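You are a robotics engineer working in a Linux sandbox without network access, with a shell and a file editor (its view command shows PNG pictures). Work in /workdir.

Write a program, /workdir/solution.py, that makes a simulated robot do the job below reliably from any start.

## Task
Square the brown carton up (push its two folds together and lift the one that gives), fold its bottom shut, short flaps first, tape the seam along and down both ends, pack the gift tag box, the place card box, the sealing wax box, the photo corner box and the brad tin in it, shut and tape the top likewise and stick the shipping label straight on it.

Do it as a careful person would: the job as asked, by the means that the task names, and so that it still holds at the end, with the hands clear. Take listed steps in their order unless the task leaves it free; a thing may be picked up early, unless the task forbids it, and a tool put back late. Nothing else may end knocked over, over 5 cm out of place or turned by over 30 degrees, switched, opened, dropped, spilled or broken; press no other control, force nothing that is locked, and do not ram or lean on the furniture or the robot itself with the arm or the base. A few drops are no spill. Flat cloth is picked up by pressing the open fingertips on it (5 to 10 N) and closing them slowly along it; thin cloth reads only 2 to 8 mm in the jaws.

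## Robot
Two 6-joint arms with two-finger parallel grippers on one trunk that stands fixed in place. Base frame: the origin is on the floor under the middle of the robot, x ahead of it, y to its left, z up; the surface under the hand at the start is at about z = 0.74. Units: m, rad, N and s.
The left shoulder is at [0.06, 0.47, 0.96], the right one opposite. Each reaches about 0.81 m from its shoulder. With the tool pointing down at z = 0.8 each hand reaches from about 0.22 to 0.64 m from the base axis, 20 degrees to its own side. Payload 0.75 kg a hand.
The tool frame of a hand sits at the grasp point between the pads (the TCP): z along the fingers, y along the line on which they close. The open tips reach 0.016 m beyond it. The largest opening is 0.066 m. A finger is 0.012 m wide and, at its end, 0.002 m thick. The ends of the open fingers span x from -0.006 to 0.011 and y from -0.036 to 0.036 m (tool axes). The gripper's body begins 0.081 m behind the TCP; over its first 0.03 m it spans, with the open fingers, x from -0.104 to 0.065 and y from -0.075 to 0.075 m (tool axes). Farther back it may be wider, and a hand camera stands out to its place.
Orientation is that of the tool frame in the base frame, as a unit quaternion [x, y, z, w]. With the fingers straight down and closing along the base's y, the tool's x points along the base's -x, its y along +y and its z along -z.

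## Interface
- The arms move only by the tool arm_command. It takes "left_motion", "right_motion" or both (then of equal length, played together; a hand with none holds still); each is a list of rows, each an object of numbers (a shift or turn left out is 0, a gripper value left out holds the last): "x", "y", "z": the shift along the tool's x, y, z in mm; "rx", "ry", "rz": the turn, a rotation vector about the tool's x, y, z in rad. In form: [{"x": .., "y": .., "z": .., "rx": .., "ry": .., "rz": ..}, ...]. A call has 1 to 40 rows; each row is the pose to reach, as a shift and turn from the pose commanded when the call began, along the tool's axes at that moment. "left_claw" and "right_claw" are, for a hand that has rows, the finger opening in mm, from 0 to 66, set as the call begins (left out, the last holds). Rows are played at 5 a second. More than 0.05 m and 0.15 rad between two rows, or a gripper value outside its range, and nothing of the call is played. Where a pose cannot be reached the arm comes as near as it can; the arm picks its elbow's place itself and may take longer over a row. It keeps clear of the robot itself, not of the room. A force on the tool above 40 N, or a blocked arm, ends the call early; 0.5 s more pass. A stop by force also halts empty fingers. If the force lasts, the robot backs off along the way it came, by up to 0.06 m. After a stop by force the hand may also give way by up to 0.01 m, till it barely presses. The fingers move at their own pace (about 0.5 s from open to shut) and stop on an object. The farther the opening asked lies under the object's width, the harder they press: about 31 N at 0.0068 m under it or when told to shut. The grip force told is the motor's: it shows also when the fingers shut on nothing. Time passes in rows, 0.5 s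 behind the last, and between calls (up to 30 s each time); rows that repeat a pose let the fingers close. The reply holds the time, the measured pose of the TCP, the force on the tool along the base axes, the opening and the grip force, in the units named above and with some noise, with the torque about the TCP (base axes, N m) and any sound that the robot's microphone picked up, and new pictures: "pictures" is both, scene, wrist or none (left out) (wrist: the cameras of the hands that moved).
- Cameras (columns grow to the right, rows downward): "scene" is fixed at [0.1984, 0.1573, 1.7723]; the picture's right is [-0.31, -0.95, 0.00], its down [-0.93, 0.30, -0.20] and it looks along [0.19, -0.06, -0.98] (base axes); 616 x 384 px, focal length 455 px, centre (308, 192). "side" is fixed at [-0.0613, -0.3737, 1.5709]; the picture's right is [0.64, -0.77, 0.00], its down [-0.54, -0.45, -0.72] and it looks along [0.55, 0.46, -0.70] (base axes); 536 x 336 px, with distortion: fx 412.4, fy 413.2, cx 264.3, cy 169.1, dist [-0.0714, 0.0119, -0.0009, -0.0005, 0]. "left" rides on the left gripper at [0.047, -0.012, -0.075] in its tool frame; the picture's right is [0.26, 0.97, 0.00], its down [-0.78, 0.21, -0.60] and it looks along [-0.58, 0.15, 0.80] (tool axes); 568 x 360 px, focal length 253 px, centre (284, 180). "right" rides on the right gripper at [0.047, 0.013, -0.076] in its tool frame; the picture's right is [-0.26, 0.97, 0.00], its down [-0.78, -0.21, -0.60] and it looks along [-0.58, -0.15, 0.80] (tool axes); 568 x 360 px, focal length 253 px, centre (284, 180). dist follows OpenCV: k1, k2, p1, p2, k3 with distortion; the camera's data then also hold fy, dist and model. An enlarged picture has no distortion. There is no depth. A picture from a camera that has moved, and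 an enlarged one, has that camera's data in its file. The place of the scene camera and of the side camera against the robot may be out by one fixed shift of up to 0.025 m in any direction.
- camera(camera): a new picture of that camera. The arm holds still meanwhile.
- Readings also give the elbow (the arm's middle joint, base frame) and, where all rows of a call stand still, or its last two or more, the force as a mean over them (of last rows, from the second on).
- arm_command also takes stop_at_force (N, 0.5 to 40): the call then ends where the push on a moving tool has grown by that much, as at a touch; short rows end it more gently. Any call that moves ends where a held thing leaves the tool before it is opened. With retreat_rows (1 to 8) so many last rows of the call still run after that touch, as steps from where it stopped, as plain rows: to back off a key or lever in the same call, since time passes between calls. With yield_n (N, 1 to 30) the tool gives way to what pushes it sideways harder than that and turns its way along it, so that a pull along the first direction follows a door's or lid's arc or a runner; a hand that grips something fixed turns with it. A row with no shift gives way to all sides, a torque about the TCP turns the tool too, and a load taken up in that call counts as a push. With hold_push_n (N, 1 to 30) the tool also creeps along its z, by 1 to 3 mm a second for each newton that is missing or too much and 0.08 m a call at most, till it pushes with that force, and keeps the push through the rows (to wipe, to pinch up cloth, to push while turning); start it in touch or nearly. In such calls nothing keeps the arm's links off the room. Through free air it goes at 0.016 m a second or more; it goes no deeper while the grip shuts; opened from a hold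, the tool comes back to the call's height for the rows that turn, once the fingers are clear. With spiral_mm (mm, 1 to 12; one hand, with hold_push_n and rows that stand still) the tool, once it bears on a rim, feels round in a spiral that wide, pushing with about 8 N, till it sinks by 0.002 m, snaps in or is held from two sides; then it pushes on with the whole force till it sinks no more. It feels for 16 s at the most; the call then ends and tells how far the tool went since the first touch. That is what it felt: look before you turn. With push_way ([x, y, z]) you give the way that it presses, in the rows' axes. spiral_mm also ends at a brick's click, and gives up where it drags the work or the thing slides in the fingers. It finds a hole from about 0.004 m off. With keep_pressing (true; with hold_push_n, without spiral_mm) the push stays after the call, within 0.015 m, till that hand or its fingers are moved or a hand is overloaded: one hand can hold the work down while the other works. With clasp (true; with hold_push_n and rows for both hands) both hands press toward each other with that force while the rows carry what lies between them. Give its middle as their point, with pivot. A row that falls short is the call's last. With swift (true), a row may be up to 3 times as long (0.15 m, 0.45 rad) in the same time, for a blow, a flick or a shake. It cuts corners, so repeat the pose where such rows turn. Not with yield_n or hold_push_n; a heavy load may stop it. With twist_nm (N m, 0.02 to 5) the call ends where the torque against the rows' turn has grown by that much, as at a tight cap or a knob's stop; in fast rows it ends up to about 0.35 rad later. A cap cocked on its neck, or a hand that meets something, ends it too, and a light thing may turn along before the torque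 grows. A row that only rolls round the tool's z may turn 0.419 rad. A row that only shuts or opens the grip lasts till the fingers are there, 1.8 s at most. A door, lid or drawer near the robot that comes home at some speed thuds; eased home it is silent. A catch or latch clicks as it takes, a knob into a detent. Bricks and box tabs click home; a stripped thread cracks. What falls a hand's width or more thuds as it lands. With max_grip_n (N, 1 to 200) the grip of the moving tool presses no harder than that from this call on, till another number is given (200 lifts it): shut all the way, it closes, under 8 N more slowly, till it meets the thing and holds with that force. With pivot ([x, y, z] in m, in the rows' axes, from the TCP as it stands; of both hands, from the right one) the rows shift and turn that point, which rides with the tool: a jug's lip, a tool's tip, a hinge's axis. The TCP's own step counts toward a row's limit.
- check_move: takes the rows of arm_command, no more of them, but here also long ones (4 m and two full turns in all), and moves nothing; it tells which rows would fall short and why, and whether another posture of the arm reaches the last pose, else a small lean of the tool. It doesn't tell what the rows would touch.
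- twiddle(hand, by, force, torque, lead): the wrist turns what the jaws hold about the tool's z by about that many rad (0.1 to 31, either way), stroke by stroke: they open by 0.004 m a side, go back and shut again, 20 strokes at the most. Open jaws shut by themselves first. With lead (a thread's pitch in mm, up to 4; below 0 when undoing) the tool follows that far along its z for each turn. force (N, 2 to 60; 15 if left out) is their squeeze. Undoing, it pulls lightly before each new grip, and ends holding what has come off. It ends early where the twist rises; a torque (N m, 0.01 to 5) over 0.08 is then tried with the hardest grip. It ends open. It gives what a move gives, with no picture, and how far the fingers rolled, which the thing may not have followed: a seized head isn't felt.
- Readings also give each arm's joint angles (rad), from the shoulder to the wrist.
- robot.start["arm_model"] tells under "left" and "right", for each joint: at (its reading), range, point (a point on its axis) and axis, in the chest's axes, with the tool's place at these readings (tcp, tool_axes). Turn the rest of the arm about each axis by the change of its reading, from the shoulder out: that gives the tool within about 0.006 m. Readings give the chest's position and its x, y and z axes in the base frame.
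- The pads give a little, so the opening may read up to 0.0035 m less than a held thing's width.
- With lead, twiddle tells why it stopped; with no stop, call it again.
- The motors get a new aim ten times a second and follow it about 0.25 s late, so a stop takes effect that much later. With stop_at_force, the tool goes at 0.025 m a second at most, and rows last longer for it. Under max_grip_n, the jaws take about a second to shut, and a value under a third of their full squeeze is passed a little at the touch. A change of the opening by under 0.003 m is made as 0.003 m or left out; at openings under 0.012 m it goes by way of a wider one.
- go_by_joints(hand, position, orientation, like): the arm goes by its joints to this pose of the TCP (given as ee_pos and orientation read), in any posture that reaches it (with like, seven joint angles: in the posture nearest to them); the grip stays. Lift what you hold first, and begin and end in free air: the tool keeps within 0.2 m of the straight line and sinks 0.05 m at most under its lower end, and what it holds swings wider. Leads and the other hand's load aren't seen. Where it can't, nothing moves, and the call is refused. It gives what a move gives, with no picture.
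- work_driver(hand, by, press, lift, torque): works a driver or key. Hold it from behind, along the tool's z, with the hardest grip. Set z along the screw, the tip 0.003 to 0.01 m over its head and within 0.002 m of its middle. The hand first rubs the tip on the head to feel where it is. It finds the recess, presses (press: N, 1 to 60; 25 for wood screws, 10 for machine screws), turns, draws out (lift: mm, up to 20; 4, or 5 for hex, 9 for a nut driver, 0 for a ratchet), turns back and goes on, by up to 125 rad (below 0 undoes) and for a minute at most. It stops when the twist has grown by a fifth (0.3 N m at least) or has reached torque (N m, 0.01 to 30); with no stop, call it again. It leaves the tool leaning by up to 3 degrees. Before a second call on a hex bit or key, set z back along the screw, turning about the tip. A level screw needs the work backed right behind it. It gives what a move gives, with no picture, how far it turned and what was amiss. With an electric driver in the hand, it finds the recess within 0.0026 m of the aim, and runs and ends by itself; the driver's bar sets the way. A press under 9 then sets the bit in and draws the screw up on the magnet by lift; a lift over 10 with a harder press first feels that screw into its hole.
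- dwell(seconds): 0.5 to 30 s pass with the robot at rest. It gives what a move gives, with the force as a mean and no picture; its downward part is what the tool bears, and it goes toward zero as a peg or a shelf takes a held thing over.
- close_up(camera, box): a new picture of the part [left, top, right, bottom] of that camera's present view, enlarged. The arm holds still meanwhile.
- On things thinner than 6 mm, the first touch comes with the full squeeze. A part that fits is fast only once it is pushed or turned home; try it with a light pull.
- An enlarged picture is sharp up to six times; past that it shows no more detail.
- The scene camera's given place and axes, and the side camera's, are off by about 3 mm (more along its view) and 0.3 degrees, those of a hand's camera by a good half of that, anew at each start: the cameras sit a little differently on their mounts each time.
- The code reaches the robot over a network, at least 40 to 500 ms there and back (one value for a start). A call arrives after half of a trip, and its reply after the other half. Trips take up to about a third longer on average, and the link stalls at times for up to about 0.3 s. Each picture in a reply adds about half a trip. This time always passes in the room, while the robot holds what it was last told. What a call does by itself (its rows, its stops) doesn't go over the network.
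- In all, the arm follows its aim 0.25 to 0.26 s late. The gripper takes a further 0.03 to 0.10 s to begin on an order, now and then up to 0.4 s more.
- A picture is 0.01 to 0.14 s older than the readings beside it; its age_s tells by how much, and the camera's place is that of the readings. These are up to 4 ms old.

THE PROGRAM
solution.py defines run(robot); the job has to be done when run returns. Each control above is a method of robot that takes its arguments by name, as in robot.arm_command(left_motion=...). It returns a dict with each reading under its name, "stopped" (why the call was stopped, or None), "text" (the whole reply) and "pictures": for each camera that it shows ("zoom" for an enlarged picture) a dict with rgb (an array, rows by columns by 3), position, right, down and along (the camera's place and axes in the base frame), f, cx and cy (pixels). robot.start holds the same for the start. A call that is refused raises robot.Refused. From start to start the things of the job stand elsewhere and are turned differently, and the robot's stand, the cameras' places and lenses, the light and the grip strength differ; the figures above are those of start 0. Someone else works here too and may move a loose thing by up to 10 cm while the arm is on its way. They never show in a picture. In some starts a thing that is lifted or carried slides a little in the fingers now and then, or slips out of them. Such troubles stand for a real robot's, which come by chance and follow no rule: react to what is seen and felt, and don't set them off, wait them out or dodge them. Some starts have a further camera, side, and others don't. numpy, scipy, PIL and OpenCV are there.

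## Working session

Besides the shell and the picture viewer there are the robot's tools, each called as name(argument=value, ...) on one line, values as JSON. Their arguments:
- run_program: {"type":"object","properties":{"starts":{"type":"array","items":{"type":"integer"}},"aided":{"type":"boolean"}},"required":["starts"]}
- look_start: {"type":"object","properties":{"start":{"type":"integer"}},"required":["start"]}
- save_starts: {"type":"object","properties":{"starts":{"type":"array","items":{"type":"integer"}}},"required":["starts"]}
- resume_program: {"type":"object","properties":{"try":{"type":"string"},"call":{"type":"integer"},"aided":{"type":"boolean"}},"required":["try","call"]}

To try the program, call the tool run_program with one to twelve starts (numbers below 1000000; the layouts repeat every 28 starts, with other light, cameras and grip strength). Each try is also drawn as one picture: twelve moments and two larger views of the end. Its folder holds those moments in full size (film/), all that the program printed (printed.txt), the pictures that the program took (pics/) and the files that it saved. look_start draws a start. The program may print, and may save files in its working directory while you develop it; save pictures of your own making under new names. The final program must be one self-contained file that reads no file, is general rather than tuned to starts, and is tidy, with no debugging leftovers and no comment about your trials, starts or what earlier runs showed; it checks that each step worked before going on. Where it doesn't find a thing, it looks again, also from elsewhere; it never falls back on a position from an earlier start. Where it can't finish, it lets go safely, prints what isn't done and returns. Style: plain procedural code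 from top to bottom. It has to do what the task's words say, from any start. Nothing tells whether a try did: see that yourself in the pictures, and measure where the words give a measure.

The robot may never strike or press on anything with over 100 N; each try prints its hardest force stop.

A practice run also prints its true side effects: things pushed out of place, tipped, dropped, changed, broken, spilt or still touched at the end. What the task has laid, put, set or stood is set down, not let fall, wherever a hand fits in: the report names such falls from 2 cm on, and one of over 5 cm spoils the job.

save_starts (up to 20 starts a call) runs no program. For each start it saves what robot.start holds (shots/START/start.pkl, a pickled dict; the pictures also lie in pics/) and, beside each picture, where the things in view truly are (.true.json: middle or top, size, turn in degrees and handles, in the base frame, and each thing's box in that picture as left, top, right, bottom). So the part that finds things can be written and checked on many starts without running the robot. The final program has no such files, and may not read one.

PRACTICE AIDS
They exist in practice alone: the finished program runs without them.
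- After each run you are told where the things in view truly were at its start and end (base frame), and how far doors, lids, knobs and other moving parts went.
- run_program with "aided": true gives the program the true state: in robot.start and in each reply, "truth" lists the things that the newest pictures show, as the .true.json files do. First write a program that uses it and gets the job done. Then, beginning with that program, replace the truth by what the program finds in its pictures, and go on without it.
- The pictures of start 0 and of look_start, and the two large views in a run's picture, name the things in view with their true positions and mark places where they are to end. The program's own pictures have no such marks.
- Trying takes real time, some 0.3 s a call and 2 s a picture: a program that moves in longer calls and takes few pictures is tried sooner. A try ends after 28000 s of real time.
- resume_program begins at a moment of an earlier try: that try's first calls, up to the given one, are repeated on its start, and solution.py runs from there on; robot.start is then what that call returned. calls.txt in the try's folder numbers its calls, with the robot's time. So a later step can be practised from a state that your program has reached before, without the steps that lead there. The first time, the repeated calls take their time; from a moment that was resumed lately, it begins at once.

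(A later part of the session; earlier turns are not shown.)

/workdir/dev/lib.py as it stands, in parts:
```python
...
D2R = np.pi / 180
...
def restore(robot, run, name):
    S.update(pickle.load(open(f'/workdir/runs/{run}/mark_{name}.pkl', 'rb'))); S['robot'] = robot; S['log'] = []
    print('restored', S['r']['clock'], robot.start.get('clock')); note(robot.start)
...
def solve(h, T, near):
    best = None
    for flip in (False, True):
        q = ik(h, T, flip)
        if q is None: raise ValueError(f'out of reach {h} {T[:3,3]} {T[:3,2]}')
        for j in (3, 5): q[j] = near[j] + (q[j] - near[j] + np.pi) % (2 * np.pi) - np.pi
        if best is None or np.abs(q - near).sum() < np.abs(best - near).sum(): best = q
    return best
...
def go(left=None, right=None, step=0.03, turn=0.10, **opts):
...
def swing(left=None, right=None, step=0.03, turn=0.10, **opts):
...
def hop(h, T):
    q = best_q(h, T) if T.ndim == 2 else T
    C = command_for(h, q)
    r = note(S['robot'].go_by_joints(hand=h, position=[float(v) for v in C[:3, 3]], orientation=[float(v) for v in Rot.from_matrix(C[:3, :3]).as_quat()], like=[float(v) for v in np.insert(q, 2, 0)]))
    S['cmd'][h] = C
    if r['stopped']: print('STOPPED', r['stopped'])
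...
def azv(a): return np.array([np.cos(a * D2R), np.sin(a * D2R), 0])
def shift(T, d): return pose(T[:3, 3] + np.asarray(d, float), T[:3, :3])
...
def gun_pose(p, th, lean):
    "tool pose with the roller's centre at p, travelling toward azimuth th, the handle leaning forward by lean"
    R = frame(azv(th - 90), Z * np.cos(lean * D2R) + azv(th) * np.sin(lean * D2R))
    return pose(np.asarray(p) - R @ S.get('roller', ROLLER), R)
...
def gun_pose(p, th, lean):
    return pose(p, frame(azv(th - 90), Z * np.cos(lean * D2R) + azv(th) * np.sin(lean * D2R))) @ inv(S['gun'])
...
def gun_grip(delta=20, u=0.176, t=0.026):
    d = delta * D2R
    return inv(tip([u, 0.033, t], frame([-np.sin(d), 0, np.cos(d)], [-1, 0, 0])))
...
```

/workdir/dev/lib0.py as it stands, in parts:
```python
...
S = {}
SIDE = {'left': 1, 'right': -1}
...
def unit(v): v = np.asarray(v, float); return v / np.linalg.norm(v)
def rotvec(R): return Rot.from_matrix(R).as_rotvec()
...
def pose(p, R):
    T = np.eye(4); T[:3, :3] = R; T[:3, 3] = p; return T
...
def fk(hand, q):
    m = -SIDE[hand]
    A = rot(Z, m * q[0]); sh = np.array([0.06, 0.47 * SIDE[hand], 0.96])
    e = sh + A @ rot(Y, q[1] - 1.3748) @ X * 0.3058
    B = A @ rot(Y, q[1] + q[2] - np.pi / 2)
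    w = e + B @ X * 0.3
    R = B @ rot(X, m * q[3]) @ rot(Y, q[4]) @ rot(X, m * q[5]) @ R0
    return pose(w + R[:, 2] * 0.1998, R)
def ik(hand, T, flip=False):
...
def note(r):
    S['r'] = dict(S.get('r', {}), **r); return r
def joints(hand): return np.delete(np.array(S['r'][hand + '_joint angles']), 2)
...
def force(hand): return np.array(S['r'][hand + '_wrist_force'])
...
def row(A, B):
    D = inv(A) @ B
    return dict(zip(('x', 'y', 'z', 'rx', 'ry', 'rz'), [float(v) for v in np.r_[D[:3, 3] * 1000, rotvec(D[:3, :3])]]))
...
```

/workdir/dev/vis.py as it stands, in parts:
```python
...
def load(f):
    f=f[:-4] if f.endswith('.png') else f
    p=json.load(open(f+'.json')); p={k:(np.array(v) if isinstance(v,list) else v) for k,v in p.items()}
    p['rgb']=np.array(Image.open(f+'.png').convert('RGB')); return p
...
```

```bash
cd /workdir; head -c 1500 runs/065*/printed.txt | cut -c1-90; cat > tmp/f1.py <<'E'
import sys; sys.path.insert(0,'/workdir/dev')
from lib import *
data=pickle.load(open('/workdir/runs/065_start5/data.pkl','rb'))
def J6(h,q):
    T=fk(h,q); out=[]
    for e in np.eye(6):
        U=fk(h,q+1e-5*e); out.append(np.r_[(U-T)[:3,3],rotvec(U[:3,:3]@T[:3,:3].T)]/1e-5)
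    return np.array(out).T
if __name__=='__main__':
  for h in SIDE:
    D=[d for d in data if d[0]==h]
    tau=np.array([J6(h,d[3]).T@np.r_[d[4],d[5]] for d in D]); e=np.array([d[3]-d[1] for d in D]); mv=np.array([d[3]-d[2] for d in D])
    print(h,len(D))
    for i in range(0,len(D),3 if h=='right' else 5):
        print(i,'q',np.round(D[i][3],2),'e',np.round(np.degrees(e[i]),1),'tau',np.round(tau[i],2),'F',np.round(D[i][4]))
E
python3 tmp/f1.py | cut -c1-200
```

```text
restored 204.4 204.4
STOPPED stopped in row 3 (right hand): the force on the tool passed its limit at 40 N (the
STOPPED stopped in row 3 (right hand): the force on the tool passed its limit at 40 N (the
STOPPED stopped in row 2 (right hand): the force on the tool passed its limit at 40 N (the
STOPPED stopped in row 5 (right hand): the force on the tool passed its limit at 40 N (the
STOPPED stopped in row 5 (right hand): the force on the tool passed its limit at 40 N (the
STOPPED stopped in row 3 (right hand): the force on the tool passed its limit at 40 N (the
STOPPED stopped in row 3 (right hand): the force on the tool passed its limit at 40 N (the
STOPPED stopped in row 3 (right hand): the force on the tool passed its limit at 40 N (the
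STOPPED stopped in row 3 (right hand): the force on the tool passed its limit at 40 N (the
left 72
0 q [ 0.21 -0.    2.2   0.02  0.86  0.19] e [ 0.3  0.3 -0.  -0.3  0.1  0.5] tau [ 0.28 -1.3  -1.46  0.11 -0.07  0.01] F [ 1. -1.  5.]
5 q [ 0.22 -0.01  2.19 -0.    0.98  0.18] e [ 0.1 -0.1  1.1 -0.1 -0.5  0.3] tau [0.15 0.75 3.5  0.05 1.61 0.02] F [-9.  1. -1.]
10 q [ 0.26 -0.06  2.23  0.03  0.93  0.2 ] e [ 0.2  0.4  0.6 -0.1 -0.   0.6] tau [-0.04  0.74  3.49 -0.13  1.58 -0.02] F [-9.  3. -1.]
15 q [ 0.26  0.38  1.79 -0.07  0.52  0.29] e [-0.1  2.7 -0.4 -0.3  0.3  0.4] tau [ 0.1   0.67 -3.04 -0.11 -2.05 -0.07] F [11. -3. -4.]
20 q [ 0.3   0.45  1.69 -0.19  0.69  0.35] e [-0.1  0.6  0.6  0.4 -0.2 -0.2] tau [-0.62  0.83  3.72  0.1   1.99  0.02] F [-11.   4.   0.]
25 q [ 0.57 -0.1   1.84  0.41  0.79 -0.69] e [-0.2  0.3  0.9 -0.3 -0.2  0. ] tau [ 0.34  0.7   3.62 -0.42  1.81 -0.03] F [-8.  6. -4.]
30 q [ 0.48 -0.06  1.86  0.46  0.8  -0.77] e [ 0.3  0.2  0.8 -0.5 -0.   0.6] tau [ 1.04  0.85  3.75 -0.31  1.9  -0.05] F [-10.   4.  -4.]
35 q [ 0.5  -0.19  1.94  0.44  0.72 -0.83] e [ 0.1  2.1 -0.3 -0.3  0.3  0.2] tau [-0.22  0.41 -3.06  0.27 -1.71 -0.04] F [10. -6.  3.]
40 q [ 0.09  0.75  1.35  1.23  1.26 -2.03] e [-0.1  0.4  1.2  0.2 -0.5 -0.5] tau [ 2.45 -0.49  2.65 -0.84  2.41  0.01] F [-14.   1.   2.]
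45 q [ 0.09  0.79  1.41  1.33  1.27 -2.19] e [-0.1  0.6 -0.5 -0.6  0.1  0.4] tau [-0.94 -1.98 -1.71  0.74 -0.06 -0.01] F [4. 1. 3.]
50 q [-0.54 -0.63  2.08  0.44  1.37 -1.09] e [ 1.1  1.1 -0.2 -1.  -0.2  0.9] tau [-0.38 -0.25 -3.    0.5  -1.71 -0.01] F [7. 3. 6.]
55 q [-0.38 -0.65  2.13  0.41  1.29 -1.  ] e [-0.   0.8  0.2 -0.  -0.3  0.4] tau [-0.94 -0.22 -3.1   0.26 -2.15  0.08] F [7. 4. 5.]
60 q [-0.09  0.73  1.99  1.42  1.39 -2.7 ] e [ 0.2 -0.   0.2 -0.2 -0.2  0.1] tau [-0.66 -1.42 -1.46  0.81  0.38 -0.  ] F [4. 1. 3.]
65 q [-0.11  0.72  1.9   1.38  1.5  -2.63] e [ 0.   2.5 -0.4 -0.2 -0.6  0. ] tau [-1.59  2.03 -1.8   0.87 -2.73 -0.04] F [10. -0. -8.]
70 q [-0.01  0.75  1.94  1.47  1.35 -2.65] e [-0.1  0.4 -0.1  0.1 -0.1  0.1] tau [-0.74 -1.47 -1.27  0.67  0.47  0.01] F [3. 1. 3.]
right 82
0 q [ 0.27  0.53  1.4  -1.31 -0.69  1.6 ] e [ 0.2  0.6  0.5 -0.7  0.5 -0.2] tau [ 0.26 -0.18 -0.3  -0.03  0.26 -0.09] F [1. 1. 1.]
3 q [ 0.3   0.49  1.47 -1.24 -0.62  1.54] e [-0.1  3.8  0.1 -0.7  0.1  0.2] tau [-2.43  6.52  0.72 -0.06  2.15 -0.07] F [18.  4. -8.]
6 q [ 0.34  0.5   1.35 -1.37 -0.56  1.76] e [-0.1  3.9  0.8 -1.   0.   0.3] tau [-0.78  7.18  4.02 -0.96  0.89 -0.1 ] F [  5.   1. -10.]
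9 q [ 0.27  0.47  1.46 -1.28 -0.67  1.56] e [ 0.   3.7  0.3 -1.2 -0.1  0.6] tau [-2.22  6.46  0.65 -0.13  2.38 -0.12] F [18.  5. -7.]
12 q [ 0.18  0.92  1.1  -1.32 -0.92  2.14] e [-0.2  1.2  0.5 -0.9 -0.  -0.2] tau [ 2.5   0.29  2.67 -1.21 -2.59 -0.07] F [-18.  -4.  -0.]
15 q [ 0.19  0.98  1.05 -1.24 -0.86  2.11] e [-0.1  0.6  1.4 -0.7 -0.4 -0.2] tau [ 2.44 -0.66  2.13 -0.99 -2.67 -0.  ] F [-19.  -5.   2.]
18 q [ 0.13  1.    1.06 -1.27 -0.96  2.12] e [ 0.1  4.7  0.5 -0.8  0.  -0.4] tau [-3.63  8.84  1.79 -0.39  4.44 -0.13] F [ 25.   3. -15.]
21 q [ 0.18  1.08  1.1  -1.1  -1.    2.25] e [-0.1  0.8  0.5 -1.2  0.  -0.4] tau [ 0.96 -0.43  0.74 -0.78 -1.38 -0.27] F [-9. -3.  1.]
24 q [ 0.13  1.12  0.94 -1.27 -1.    2.52] e [ 0.1  0.9  0.9 -0.8 -0.1 -0.9] tau [ 3.3  -0.56  1.78 -1.15 -3.05 -0.16] F [-20.  -3.   3.]
27 q [ 0.14  1.17  0.87 -1.22 -1.02  2.45] e [-0.2  1.5 -0.  -1.4  0.  -0. ] tau [ 3.13 -1.05  1.24 -1.08 -3.54 -0.19] F [-21.  -4.   3.]
30 q [ 0.23  0.49  1.21 -1.66 -0.76  2.17] e [-0.   3.8  0.3 -1.2 -0.2  0.1] tau [-2.87  5.69  0.08 -0.25  2.61 -0.14] F [20.  4. -4.]
33 q [ 0.28  0.56  1.13 -1.61 -0.7   2.07] e [ 0.3  3.9  0.4 -1.1  0.5 -0. ] tau [-2.43  6.28  0.43 -0.32  2.99 -0.15] F [21.  7. -4.]
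36 q [ 0.8   0.15  1.51 -2.85 -0.15  2.95] e [-0.2  3.1  0.6 -0.3 -0.8  0.5] tau [-1.55  4.72 -0.35  0.05  0.45  0.11] F [14. 11. -1.]
39 q [ 0.72  0.18  1.44 -2.18 -0.25  2.24] e [ 0.1  0.8  0.9 -1.4 -0.2  1.5] tau [ 1.46  0.59  3.38 -0.15 -1.37  0.05] F [-10.  -7.  -6.]
42 q [ 0.76  0.16  1.58 -1.5  -0.12  1.59] e [-0.2  0.7  1.1 -1.7 -0.4  2. ] tau [-0.48 -1.53  1.53 -0.07 -0.22  0.01] F [-7. -9. -1.]
45 q [ 0.69  0.2   1.51 -1.6  -0.21  1.72] e [-0.   0.6  0.5  0.6 -0.1 -0.5] tau [-0.39 -0.06  0.01  0.   -0.14 -0.01] F [ 1. -1. -0.]
48 q [ 0.77  0.08  1.68 -1.81 -0.02  1.81] e [-28.3  -7.8  13.6 -16.7 -27.   37.4] tau [-0.07  5.93  1.54  0.09 -0.22  0.1 ] F [10.  9. -6.]
51 q [ 0.82  0.17  1.55  0.38  0.06 -0.39] e [-25.1 -10.7  15.5  97.4 -21.3 -77.1] tau [-0.39 -0.27 -0.2   0.07  0.07  0.08] F [ 1. -1.  1.]
54 q [ 0.82  0.15  1.49  0.03  0.15 -0.08] e [-26.7 -12.5  18.4  67.7 -20.1 -46.6] tau [-0.22  2.2   5.13  0.17  2.01  0.19] F [ -9. -10.  -9.]
57 q [ 0.74  0.15  1.55  1.18  0.08 -1.12] e [-31.2  -6.   12.1 -29.9  33.3  52.4] tau [ 1.62  0.69  1.76 -0.01  0.59  0.03] F [-6. -1. -3.]
60 q [ 0.83  0.15  1.58  1.04 -0.04 -0.99] e [-40.7 -22.   24.1 -30.3  44.2  71.1] tau [0.71 0.78 1.03 0.15 0.24 0.15] F [-2. -0. -2.]
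63 q [ 0.82  0.19  1.57  0.72 -0.03 -0.73] e [-40.5 -18.5  22.  -48.7  43.2  89.4] tau [-0.77  5.6   0.7   0.21 -0.15  0.2 ] F [11. 10. -5.]
66 q [ 0.82  0.19  1.58  0.51 -0.02 -0.52] e [-41.1 -23.5  31.  -65.4  42.5 112.9] tau [-0.16  3.88  1.11  0.15  0.38  0.14] F [ 6.  6. -4.]
69 q [ 0.8   0.11  1.75  0.27 -0.17 -0.16] e [-42.9 -20.4  26.8 -65.6  35.  112.5] tau [-0.86  4.4  -0.37  0.07  0.19  0.03] F [12. 10. -2.]
72 q [ 1.06  0.24  1.71  0.86 -0.38 -0.81] e [-28.7 -26.6  24.4 -24.7  27.2  67.3] tau [-0.56 -2.62 -4.78 -0.36 -0.87  0.17] F [7. 9. 7.]
75 q [ 1.1   0.25  1.64  1.18 -0.37 -1.19] e [-27.9 -30.7  29.3 -12.1  30.   56.5] tau [-0.56 -0.37  2.73  0.46 -0.48  0.07] F [ -6. -11.  -3.]
78 q [ 1.03  0.27  1.6   1.17 -0.32 -1.14] e [-30.7 -26.7  29.4 -12.8  31.   59.2] tau [1.18 3.88 1.24 0.37 0.72 0.27] F [ 2.  7. -5.]
81 q [ 1.09  0.29  1.58  1.26 -0.37 -1.23] e [-27.2 -30.3  29.8  -7.3  30.   53. ] tau [-0.83 -0.47  2.58  0.43 -0.18  0.04] F [ -5. -11.  -2.]
```

```bash
cd /workdir; cat > tmp/f2.py <<'E'
import sys; sys.path.insert(0,'/workdir/dev'); sys.path.insert(0,'/workdir/tmp')
from f1 import *
for h in SIDE:
    D=[d for d in data if d[0]==h]
    if h=='right': D=D[:46]
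    for back in (0,0.1,0.1998):
        tau=np.array([jac(h,d[3],[0,0,-back]).T@d[4] for d in D]); e=np.array([d[3]-d[1] for d in D])
        out=[]
        for j in (1,2):
            g=np.array([[1,np.sin(d[3][1]+0.196),np.sin(d[3][1]+d[3][2]),fk(h,d[3])[2,2]] for d in D])
            A=np.c_[e[:,j],g]; x=np.linalg.lstsq(A,tau[:,j],rcond=None)[0]; out+=[np.round(x,1),round((A@x-tau[:,j]).std(),2)]
        print(h,back,*out)
    tau=np.array([jac(h,d[3],[0,0,-0.1998]).T@d[4] for d in D])
    for i in range(0,len(D),12):
        s=slice(i,i+12); q=D[i][3]; T=fk(h,q); w=T[:3,3]-0.1998*T[:3,2]-[0.06,0.47*SIDE[h],0.96]
        print(' q',np.round(q[1:3],2),'rw %.2f rt %.2f'%(np.hypot(*w[:2]),(T[:3,3]-[0.06,0.47*SIDE[h],0.96])[:2]@unit(w[:2])),'e min',np.round(np.degrees(e[s].min(0)),1),'max',np.round(np.degrees(e[s].max(0)),1),'tau',np.round(tau[s,:3].min(0),1),np.round(tau[s,:3].max(0),1),'Fmax',round(max(np.linalg.norm(d[4]) for d in D[s])))
E
python3 tmp/f2.py | cut -c1-220
```

```text
left 0 [39.5 -0.9 -0.3  0.1 -0.4] 1.07 [277.6  -2.3   0.9   0.5   0.2] 1.11
left 0.1 [70.5 -0.1 -1.1 -0.8 -0.2] 0.64 [213.9  -1.7   0.6   0.5   0.2] 0.82
left 0.1998 [101.4   0.6  -1.9  -1.8   0.1] 0.31 [150.4  -1.2   0.3   0.5   0.1] 0.62
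 q [-0.   2.2] rw 0.30 rt 0.32 e min [-0.4 -0.1 -0.2 -0.4 -0.5 -0.3] max [0.5 1.8 1.1 0.3 0.3 0.9] tau [-0.3 -1.3 -1.6] [0.3 2.3 1.9] Fmax 11
 q [0.45 1.8 ] rw 0.42 rt 0.50 e min [-0.2  0.3 -0.4 -0.5 -0.7 -1.3] max [0.4 2.7 1.1 1.1 0.8 0.9] tau [-0.3 -1.8 -1.6] [0.4 2.7 1.9] Fmax 14
 q [-0.15  1.92] rw 0.31 rt 0.43 e min [-0.3  0.2 -0.5 -0.6 -0.4 -0.7] max [0.3 2.2 1.1 0.6 0.5 0.7] tau [-0.4 -1.4 -1.6] [0.3 2.4 2. ] Fmax 12
 q [0.78 1.4 ] rw 0.50 rt 0.53 e min [-0.2  0.3 -0.5 -0.6 -0.8 -0.5] max [0.4 3.1 1.2 0.2 0.1 0.5] tau [-0.6 -1.8 -1.5] [0.5 3.  1.8] Fmax 17
 q [-0.54  2.02] rw 0.19 rt 0.25 e min [-0.  -0.3 -0.2 -1.  -0.6  0.2] max [ 1.1  1.2  1.2 -0.   0.1  0.9] tau [-0.3 -1.1 -1.7] [0.3 1.8 2.2] Fmax 10
 q [0.73 1.99] rw 0.37 rt 0.36 e min [-0.1 -0.  -0.4 -0.3 -0.9 -0.6] max [ 0.2  2.5  1.   0.2 -0.   0.3] tau [-0.3 -1.5 -1.4] [0.5 2.6 1.5] Fmax 13
right 0 [126.3  -0.1   0.2  -2.1  -2.5] 0.77 [93.8 -7.3  4.7  4.4 -8.2] 1.29
right 0.1 [121.2  -0.3   0.1  -1.9  -2.1] 0.56 [81.7 -9.8  4.4  7.4 -5.3] 0.99
right 0.1998 [116.2  -0.5  -0.1  -1.7  -1.7] 0.56 [ 69.7 -12.2   4.   10.3  -2.4] 0.77
 q [0.53 1.4 ] rw 0.48 rt 0.64 e min [-0.2  0.6  0.1 -1.2 -0.2 -1.1] max [0.2 3.9 1.6 0.4 0.6 0.6] tau [-0.6 -0.5 -0.3] [0.6 5.9 2.9] Fmax 20
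 q [0.92 1.1 ] rw 0.54 rt 0.67 e min [-0.2  0.6 -0.1 -1.5 -0.4 -2.1] max [0.1 7.2 2.1 0.  0.5 0.1] tau [-0.6 -0.6  0.4] [ 0.6 11.9  3.4] Fmax 37
 q [1.12 0.94] rw 0.56 rt 0.68 e min [-0.3  0.6 -0.  -1.9 -0.8 -1. ] max [0.3 5.1 1.4 0.4 0.7 1.9] tau [-0.7 -1.3 -0.5] [0.5 8.3 2.8] Fmax 30
 q [0.15 1.51] rw 0.40 rt 0.60 e min [-0.2  0.4  0.1 -1.7 -0.8 -1.1] max [0.3 3.7 1.5 0.9 0.3 2. ] tau [-1.  -2.1 -0. ] [0.9 6.1 2. ] Fmax 18
```

```bash
cd /workdir; cat > tmp/f3.py <<'E'
import sys; sys.path.insert(0,'/workdir/dev'); sys.path.insert(0,'/workdir/tmp')
from f1 import *
D=[d for d in data if d[0]=='right']
for d in D[8:31]:
    tau=jac('right',d[3],[0,0,-0.1998]).T@d[4]
    print(np.round(fk('right',d[3])[:3,3],3),'mv',np.round(np.degrees(d[3]-d[2])[1:3],1),'e',np.round(np.degrees(d[3]-d[1])[1:3],1),'tau',np.round(tau[1:3],1),np.round(d[4]))
E
python3 tmp/f3.py; ls runs/064*/film
```

```text
[ 0.624 -0.158  1.083] mv [-2.5  3.8] e [3.7 0.3] tau [5.7 0.2] [17.  5. -6.]
[ 0.634 -0.187  1.069] mv [-0.3  3.7] e [3.7 0.3] tau [5.8 0. ] [18.  5. -7.]
[ 0.635 -0.184  1.062] mv [ 1.8 -2. ] e [0.6 1.6] tau [-0.2  2.6] [-15.  -3.  -4.]
[ 0.627 -0.152  1.074] mv [ 1.  -3.1] e [0.8 1. ] tau [-0.4  2.5] [-15.  -4.  -4.]
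[ 0.692 -0.199  0.943] mv [ 1.  -3.9] e [1.2 0.5] tau [0.1 2.5] [-18.  -4.  -0.]
[ 0.711 -0.219  0.953] mv [ 0.1 -2.8] e [1.1 0.8] tau [0.3 2.5] [-18.  -3.  -1.]
[ 0.689 -0.208  0.923] mv [0.  6.4] e [ 6.1 -0.1] tau [10.   0.4] [ 31.   6. -20.]
[ 0.71  -0.198  0.927] mv [ 3.4 -6.6] e [0.6 1.4] tau [-0.6  2.2] [-19.  -5.   2.]
[ 0.705 -0.201  0.935] mv [ 1.2 -9.8] e [0.8 1.2] tau [-0.3  2.1] [-19.  -2.   1.]
[ 0.703 -0.217  0.924] mv [-0.2 -7. ] e [7.2 0.3] tau [11.9  3.4] [ 19.   4. -22.]
[ 0.707 -0.229  0.915] mv [0.  1.2] e [4.7 0.5] tau [7.4 0.4] [ 25.   3. -15.]
[ 0.705 -0.215  0.922] mv [-0.2 -2. ] e [5.  0.7] tau [8. 3.] [  7.   0. -15.]
[ 0.711 -0.224  0.947] mv [ 1.6 -4.9] e [1.  0.8] tau [-0.1  2.1] [-20.  -2.   1.]
[ 0.694 -0.205  0.877] mv [1.6 0.7] e [0.8 0.5] tau [0.  1.2] [-9. -3.  1.]
[ 0.712 -0.238  0.902] mv [ -0.3 -12.1] e [2.  2.1] tau [3.2 2.5] [-8. -1. -5.]
[ 0.694 -0.202  0.881] mv [0.  4.7] e [5.7 0.5] tau [9.7 0.5] [ 29.   5. -22.]
[ 0.712 -0.22   0.892] mv [ 2.1 -8.6] e [0.9 0.9] tau [-0.2  2.2] [-20.  -3.   3.]
[ 0.71  -0.208  0.885] mv [0.  2.2] e [5.1 0.4] tau [8.3 1.1] [ 24.   3. -18.]
[ 0.711 -0.232  0.881] mv [0.1 2.6] e [0.7 0.8] tau [-0.  -0.5] [ 3.  1. -1.]
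[ 0.717 -0.217  0.889] mv [  3.2 -13.5] e [ 1.5 -0. ] tau [-0.2  2.1] [-21.  -4.   3.]
[ 0.642 -0.178  1.15 ] mv [-19.6 -14.4] e [3.5 1.4] tau [5.3 2.8] [  3.   0. -10.]
[ 0.653 -0.183  1.151] mv [  5.6 -11.4] e [0.7 1.3] tau [-0.1  2.4] [-18.  -4.  -8.]
[ 0.646 -0.191  1.129] mv [-3.6 11.1] e [3.8 0.3] tau [5.9 0.3] [20.  4. -4.]
00_203s.png
01_203s.png
02_215s.png
03_215s.png
04_215s.png
05_227s.png
06_227s.png
07_240s.png
08_240s.png
09_240s.png
10_251s.png
11_251s.png
```

View /workdir/runs/064_start5/film.png

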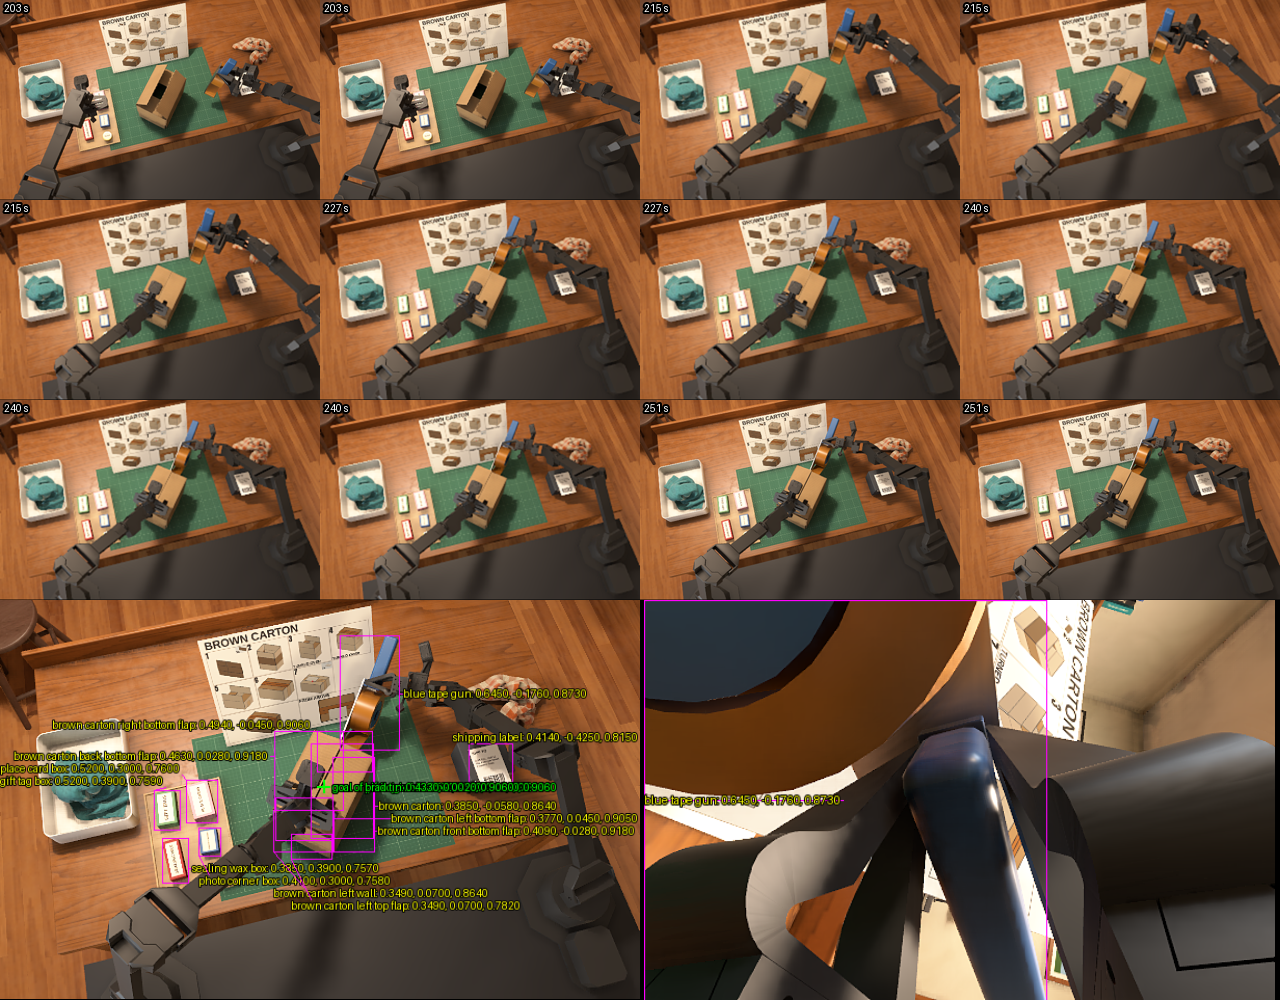

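```bash
cd /workdir
cat > solution.py <<'E'
import sys; sys.path.insert(0, '/workdir/dev')
from steps import *
from lib import _play
def run(robot):
    restore(robot, '062_start5', 'gun')
    th = 141; c = np.array([0.433, 0.0, 0.9135]); a = azv(th)
    G = lambda s, z, lean: gun_pose(c + s * a + z * Z, th, lean)
    go(right=gun_pose([0.52, -0.17, 0.99], th, 0)); swing(right=G(-0.17, 0.0, 0))
    for rw, zw in ((0.40, 0.93), (0.44, 0.93), (0.47, 0.93), (0.50, 0.93), (0.53, 0.93)):
        R = gun_pose([0, 0, 0], 125, -58)[:3, :3]
        P = lambda dz: pose(np.array([0.06, -0.47, zw + dz]) + rw * azv(2) + 0.1998 * R[:, 2], R)
        go(right=P(0.03)); go(right=P(0), hold=3); q = S['q']['right'].copy(); q0 = joints('right'); C0 = solve('right', S['cmd']['right'], q0); out = []
        for k in range(1, 19):
            C = C0 - np.array([0, k * 0.5 * D2R, 0, 0, 0, 0]); T = fk('right', C)
            r = note(robot.arm_command(right_motion=[row(S['cmd']['right'], T)])); S['cmd']['right'] = T
            if r['stopped']: out.append('STOP'); break
            out.append('%.1f' % np.degrees(joints('right')[1] - C[1]))
        print(rw, 'q2 %.2f' % q0[1], 'e0 %.1f' % np.degrees(q0[1] - C0[1]), ' '.join(out), force('right'))
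        hop('right', shift(P(0.05), -0.04 * X))
E
```

```text
(no output)
```

resume_program(try="062_start5", call=101)

```text
start 5: the program ran to its end; ended at 320 s after 102 calls; force stops 2, the hardest at 40 N; side effects: order tape gun is still touched; picture: runs/066_start5/film.png
truly, at the start (base frame, m): brown carton middle [0.43, 0.09, 0.742], turned -90.0 degrees; gift tag box middle [0.52, 0.39, 0.759], turned -93.0 degrees; brown carton inside top [0.388, 0.09, 0.818], turned -90.0 degrees; place card box middle [0.52, 0.3, 0.76], turned -87.0 degrees; sealing wax box middle [0.385, 0.39, 0.757], turned -87.0 degrees; photo corner box middle [0.41, 0.3, 0.758], turned -93.0 degrees; brad tin middle [0.33, 0.3, 0.756], turned -90.0 degrees; shipping label middle [0.414, -0.425, 0.815], turned -90.0 degrees; brown carton back bottom flap middle [0.344, -0.06, 0.751], turned to 0.0 degrees (shut 90.0, open 0.0); brown carton back wall middle [0.43, -0.06, 0.751], turned to 178.0 degrees (shut 90.0, open 0.0); order tray middle [0.435, 0.345, 0.745], turned -90.0 degrees; brown carton front bottom flap middle [0.344, 0.09, 0.742], turned to 0.0 degrees (shut 90.0, open 0.0); brown carton back top flap middle [0.517, -0.06, 0.751], turned to 0.0 degrees (shut 90.0, open 0.0); brown carton left bottom flap middle [0.348, 0.125, 0.748], turned to 0.0 degrees (shut 90.0, open 0.0); brown carton left wall middle [0.43, 0.125, 0.748], turned to 2.0 degrees (shut 90.0, open 0.0); blue tape gun middle [0.446, -0.265, 0.769], turned 0.0 degrees
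truly, at the end (base frame, m): brown carton middle [0.386, -0.056, 0.864], turned -39.0 degrees; gift tag box middle [0.52, 0.39, 0.759], turned -93.0 degrees; brown carton inside top [0.434, 0.003, 0.906], turned -39.0 degrees; place card box middle [0.52, 0.3, 0.76], turned -87.0 degrees; sealing wax box middle [0.385, 0.39, 0.757], turned -87.0 degrees; photo corner box middle [0.41, 0.3, 0.758], turned -93.0 degrees; brad tin middle [0.33, 0.3, 0.756], turned -90.0 degrees; shipping label middle [0.414, -0.425, 0.815], turned -90.0 degrees; blue tape gun middle [0.691, -0.31, 0.838], turned 127.0 degrees; brown carton left bottom flap middle [0.378, 0.047, 0.905], turned to 95.5 degrees (shut 90.0, open 0.0); brown carton left wall middle [0.35, 0.072, 0.864], turned to 87.4 degrees (shut 90.0, open 0.0); checked napkin middle [0.609, -0.584, 0.76], its own corners [[0.537, -0.535, 0.741], [0.578, -0.643, 0.741], [0.577, -0.62, 0.778], [0.665, -0.463, 0.743]], 22% lying open; label feeder middle [0.44, -0.425, 0.777], turned -90.0 degrees; brown carton back bottom flap middle [0.47, 0.038, 0.939], turned to 45.8 degrees (shut 90.0, open 0.0); brown carton right wall middle [0.524, -0.069, 0.864], turned to 87.4 degrees (shut 90.0, open 0.0); order tray middle [0.435, 0.345, 0.745], turned -90.0 degrees
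truly, parts that move: brown carton back bottom flap turns from 90 (shut) to 0 (open) degrees: 0 at the start, 0 to 45.8 on the way, 45.8 at the end; brown carton back wall turns from 90 (shut) to 0 (open) degrees: 178 at the start, 92.6 to 178 on the way, 92.6 at the end; brown carton front bottom flap turns from 90 (shut) to 0 (open) degrees: 0 at the start, 0 to 45.6 on the way, 45.6 at the end; brown carton back top flap turns from 90 (shut) to 0 (open) degrees: 0 at the start, 0 to 0 on the way, 0 at the end; brown carton left bottom flap turns from 90 (shut) to 0 (open) degrees: 0 at the start, 0 to 95.5 on the way, 95.5 at the end; brown carton left wall turns from 90 (shut) to 0 (open) degrees: 2 at the start, 2 to 87.4 on the way, 87.4 at the end; brown carton right bottom flap turns from 90 (shut) to 0 (open) degrees: 94.1 at the start, 94.1 to 94.1 on the way, 94.1 at the end; brown carton right wall turns from 90 (shut) to 0 (open) degrees: 87.4 at the start, 87.4 to 87.4 on the way, 87.4 at the end
restored 204.4 204.4
0.4 q2 0.61 e0 0.5 1.0 1.6 2.0 2.5 3.0 3.5 3.3 3.3 3.4 3.2 3.3 3.4 3.4 3.6 3.3 3.3 3.2 3.3 [  8.9   0.7 -11.5]
0.44 q2 0.69 e0 0.7 1.2 1.7 2.2 2.7 3.1 3.6 3.6 3.6 3.6 3.7 3.7 3.8 3.6 3.4 3.7 3.7 3.6 3.5 [  9.1  -0.2 -11.4]
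0.47 q2 0.76 e0 0.8 1.4 1.9 2.4 2.9 3.3 3.8 3.8 3.9 3.9 4.0 3.9 4.2 4.1 4.2 4.0 4.2 3.9 4.0 [  9.5   1.  -11.5]
0.5 q2 0.84 e0 1.1 1.6 2.1 2.6 3.1 3.5 4.0 4.2 4.0 4.0 4.1 4.2 4.2 4.0 4.1 4.3 4.4 4.2 4.0 [ 11.2   1.  -11.4]
0.53 q2 0.93 e0 0.9 1.4 1.9 2.4 2.9 3.4 3.8 4.3 4.7 5.2 5.6 6.1 6.5 STOP [ 3.  0. -2.]
STOPPED stopped (right hand): the force on the tool passed its limit at 40 N (the readings are from after the stop); the commanded pose is now the measured one
```

```bash
cd /workdir
cat > tmp/g1.py <<'E'
import sys; sys.path.insert(0,'/workdir/dev')
from lib import *
def load(h,q,com=None):
    T=fk(h,q); sh=np.array([0.06,0.47*SIDE[h],0.96]); w=T[:3,3]-0.1998*T[:3,2]-sh; r=unit(w*[1,1,0])
    re=0.3058*np.cos(1.3748-q[1]); f=np.cos(q[1]+q[2]-np.pi/2)
    G=9.81*(0.798*0.7*re+1.115*(re+0.148*f)+1.124*(w@r+0.085*T[:3,2]@r))
    if com is not None: G+=4.9*((T@np.r_[com,1])[:3]-sh)@r
    return G
def gq(p,th,lean,delta,u=0.18):
    S['gun']=gun_grip(delta,u); T=gun_pose(p,th,lean); q=ik('right',T,True)
    if q is None: return None,99,9
    return q,load('right',q,(S['gun']@[0.133,0.045,0,1])[:3]),np.linalg.norm(T[:3,3]-0.1998*T[:3,2]-[0.06,-0.47,0.96])
if __name__=='__main__':
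    for rw in (0.47,0.5,0.53):
        S['gun']=gun_grip(10,0.18); R=gun_pose([0,0,0],125,-58)[:3,:3]
        q=ik('right',pose(np.array([0.06,-0.47,0.93])+rw*azv(2)+0.1998*R[:,2],R),True); print(rw,load('right',q,(S['gun']@[0.133,0.045,0,1])[:3]))
    for c in ([0.42,0.0],[0.38,0.0],[0.40,-0.05],[0.36,0.03],[0.45,-0.07],[0.40,0.05]):
      for delta in (10,-15):
        out=[]
        for th in (125,130,135,140,145,150):
            a=azv(th); C=np.r_[c,0.79]
            A=gq(C-0.126*a,th,-58,delta); B=gq(C+0.126*a,th,55,delta)
            out.append('%d: %.1f %.1f r%.2f'%(th,A[1],B[1],B[2]))
        print(c,delta,' | '.join(out))
E
python3 tmp/g1.py
```

```text
0.47 14.077767775585304
0.5 14.859028983833994
0.53 15.640309699624398
[0.42, 0.0] 10 125: 13.0 16.9 r0.60 | 130: 13.7 16.2 r0.57 | 135: 14.4 15.6 r0.54 | 140: 15.1 15.0 r0.51 | 145: 15.8 14.3 r0.48 | 150: 16.4 13.6 r0.45
[0.42, 0.0] -15 125: 13.1 16.2 r0.55 | 130: 13.6 15.7 r0.52 | 135: 14.2 15.2 r0.50 | 140: 14.8 14.7 r0.48 | 145: 15.4 14.1 r0.45 | 150: 15.9 13.6 r0.43
[0.38, 0.0] 10 125: 12.1 16.7 r0.60 | 130: 12.7 16.1 r0.57 | 135: 13.4 15.5 r0.54 | 140: 14.1 14.8 r0.51 | 145: 14.8 14.2 r0.48 | 150: 15.5 13.5 r0.45
[0.38, 0.0] -15 125: 12.2 16.0 r0.54 | 130: 12.8 15.5 r0.52 | 135: 13.4 15.0 r0.50 | 140: 13.9 14.5 r0.47 | 145: 14.5 13.9 r0.45 | 150: 15.1 13.4 r0.43
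[0.4, -0.05] 10 125: 12.1 15.5 r0.55 | 130: 12.8 14.9 r0.52 | 135: 13.5 14.2 r0.49 | 140: 14.2 13.6 r0.46 | 145: 14.9 12.9 r0.43 | 150: 15.6 12.3 r0.40
[0.4, -0.05] -15 125: 12.2 14.9 r0.50 | 130: 12.8 14.4 r0.47 | 135: 13.3 13.9 r0.45 | 140: 13.9 13.3 r0.43 | 145: 14.5 12.8 r0.40 | 150: 15.0 12.3 r0.38
[0.36, 0.03] 10 125: 11.9 99.0 r9.00 | 130: 12.6 16.8 r0.60 | 135: 13.3 16.2 r0.57 | 140: 14.0 15.6 r0.54 | 145: 14.7 14.9 r0.51 | 150: 15.4 14.3 r0.48
[0.36, 0.03] -15 125: 12.2 16.7 r0.57 | 130: 12.7 16.2 r0.55 | 135: 13.3 15.7 r0.52 | 140: 13.9 15.1 r0.50 | 145: 14.4 14.6 r0.48 | 150: 15.0 14.1 r0.45
[0.45, -0.07] 10 125: 13.2 15.2 r0.53 | 130: 13.9 14.6 r0.50 | 135: 14.6 13.9 r0.47 | 140: 15.3 13.3 r0.44 | 145: 16.0 12.6 r0.41 | 150: 16.6 12.0 r0.38
[0.45, -0.07] -15 125: 13.2 14.8 r0.49 | 130: 13.7 14.2 r0.46 | 135: 14.3 13.7 r0.44 | 140: 14.9 13.2 r0.42 | 145: 15.4 12.7 r0.39 | 150: 16.0 12.2 r0.37
[0.4, 0.05] 10 125: 13.0 99.0 r9.00 | 130: 13.7 99.0 r9.00 | 135: 14.4 16.8 r0.59 | 140: 15.1 16.2 r0.56 | 145: 15.8 15.5 r0.53 | 150: 16.5 14.9 r0.50
[0.4, 0.05] -15 125: 13.2 17.3 r0.59 | 130: 13.8 16.8 r0.57 | 135: 14.3 16.3 r0.55 | 140: 14.9 15.8 r0.52 | 145: 15.5 15.3 r0.50 | 150: 16.1 14.7 r0.48
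```

```bash
cd /workdir; cat > tmp/f4.py <<'E'
import sys; sys.path.insert(0,'/workdir/dev'); sys.path.insert(0,'/workdir/tmp')
from f1 import *
def links(h,q):
    m=-SIDE[h]; A=rot(Z,m*q[0]); sh=np.array([0.06,0.47*SIDE[h],0.96]); e=sh+A@rot(Y,q[1]-1.3748)@X*0.3058
    B=A@rot(Y,q[1]+q[2]-np.pi/2); w=e+B@X*0.3; C=B@rot(X,m*q[3]); D=C@rot(Y,q[4]); R=D@rot(X,m*q[5])@R0
    return np.array([sh,sh,e,w,w,w]),np.array([m*Z,A@Y,A@Y,m*B@X,C@Y,m*D@X]),pose(w+R[:,2]*0.1998,R)
def torq(P,A,p,F): return np.einsum('ij,ij->i',np.cross(p-P,F),A)
def grav(h,q):
    P,A,T=links(h,q)
    return (torq(P,A,P[0]+0.7*(P[2]-P[0]),-7.8*Z)*[1,1,0,0,0,0]+torq(P,A,(P[2]+P[3])/2,-10.9*Z)*[1,1,1,0,0,0]+torq(P,A,(T@[-0.013,0,-0.115,1])[:3],-11*Z))
com=(gun_grip(10,0.18)@[0.133,0.045,0,1])
for h in SIDE:
    D=[d for d in data if d[0]==h]
    if h=='right': D=[d for d in D[:46] if d[3][1]<0.8]
    e=np.degrees([d[3]-d[1] for d in D]); mv=np.degrees([d[3]-d[2] for d in D]); G=np.array([grav(h,d[3]) for d in D])
    L=np.array([torq(*links(h,d[3])[:2],(fk(h,d[3])@com)[:3],-4.0*Z) for d in D])*(h=='right')
    tau=np.array([jac(h,d[3],[0,0,-0.1998]).T@d[4] for d in D])
    for j in range(6):
        k=np.abs(mv[:,j])>0.6; s=np.sign(mv[k,j])
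        A=np.c_[np.ones(k.sum()),G[k,j],-s,-s*np.abs(G[k,j]+L[k,j])]
        if h=='right': A=A[:,[0,2]]
        x=np.linalg.lstsq(A,e[k,j],rcond=None)[0]
        print(h,j,k.sum(),np.round(x,3),'res %.2f'%(A@x-e[k,j]).std(),'G %.1f..%.1f L %.2f'%(G[:,j].min(),G[:,j].max(),L[:,j].mean()))
E
python3 tmp/f4.py
```

```text
left 0 64 [0.136 0.    0.158 0.   ] res 0.21 G 0.0..0.0 L 0.00
left 1 60 [0.224 0.137 0.501 0.065] res 0.13 G 1.2..11.3 L 0.00
left 2 65 [0.195 0.042 0.423 0.016] res 0.21 G 2.0..5.5 L 0.00
left 3 67 [-0.055  0.381  0.168 -0.   ] res 0.26 G -0.8..0.1 L 0.00
left 4 64 [-0.137  0.33   0.191  0.073] res 0.19 G -0.9..0.6 L 0.00
left 5 70 [  0.196   4.395   0.309 -11.599] res 0.31 G -0.0..0.0 L 0.00
right 0 25 [0.016 0.117] res 0.12 G 0.0..0.0 L 0.00
right 1 26 [2.148 1.442] res 0.20 G 8.6..11.5 L 2.45
right 2 28 [0.781 0.434] res 0.22 G 5.4..5.9 L 1.79
right 3 29 [-0.545  0.191] res 0.75 G -0.6..-0.0 L -0.35
right 4 25 [-0.008  0.272] res 0.27 G -0.9..0.4 L 0.00
right 5 30 [0.077 0.156] res 0.83 G 0.0..0.1 L -0.03
```

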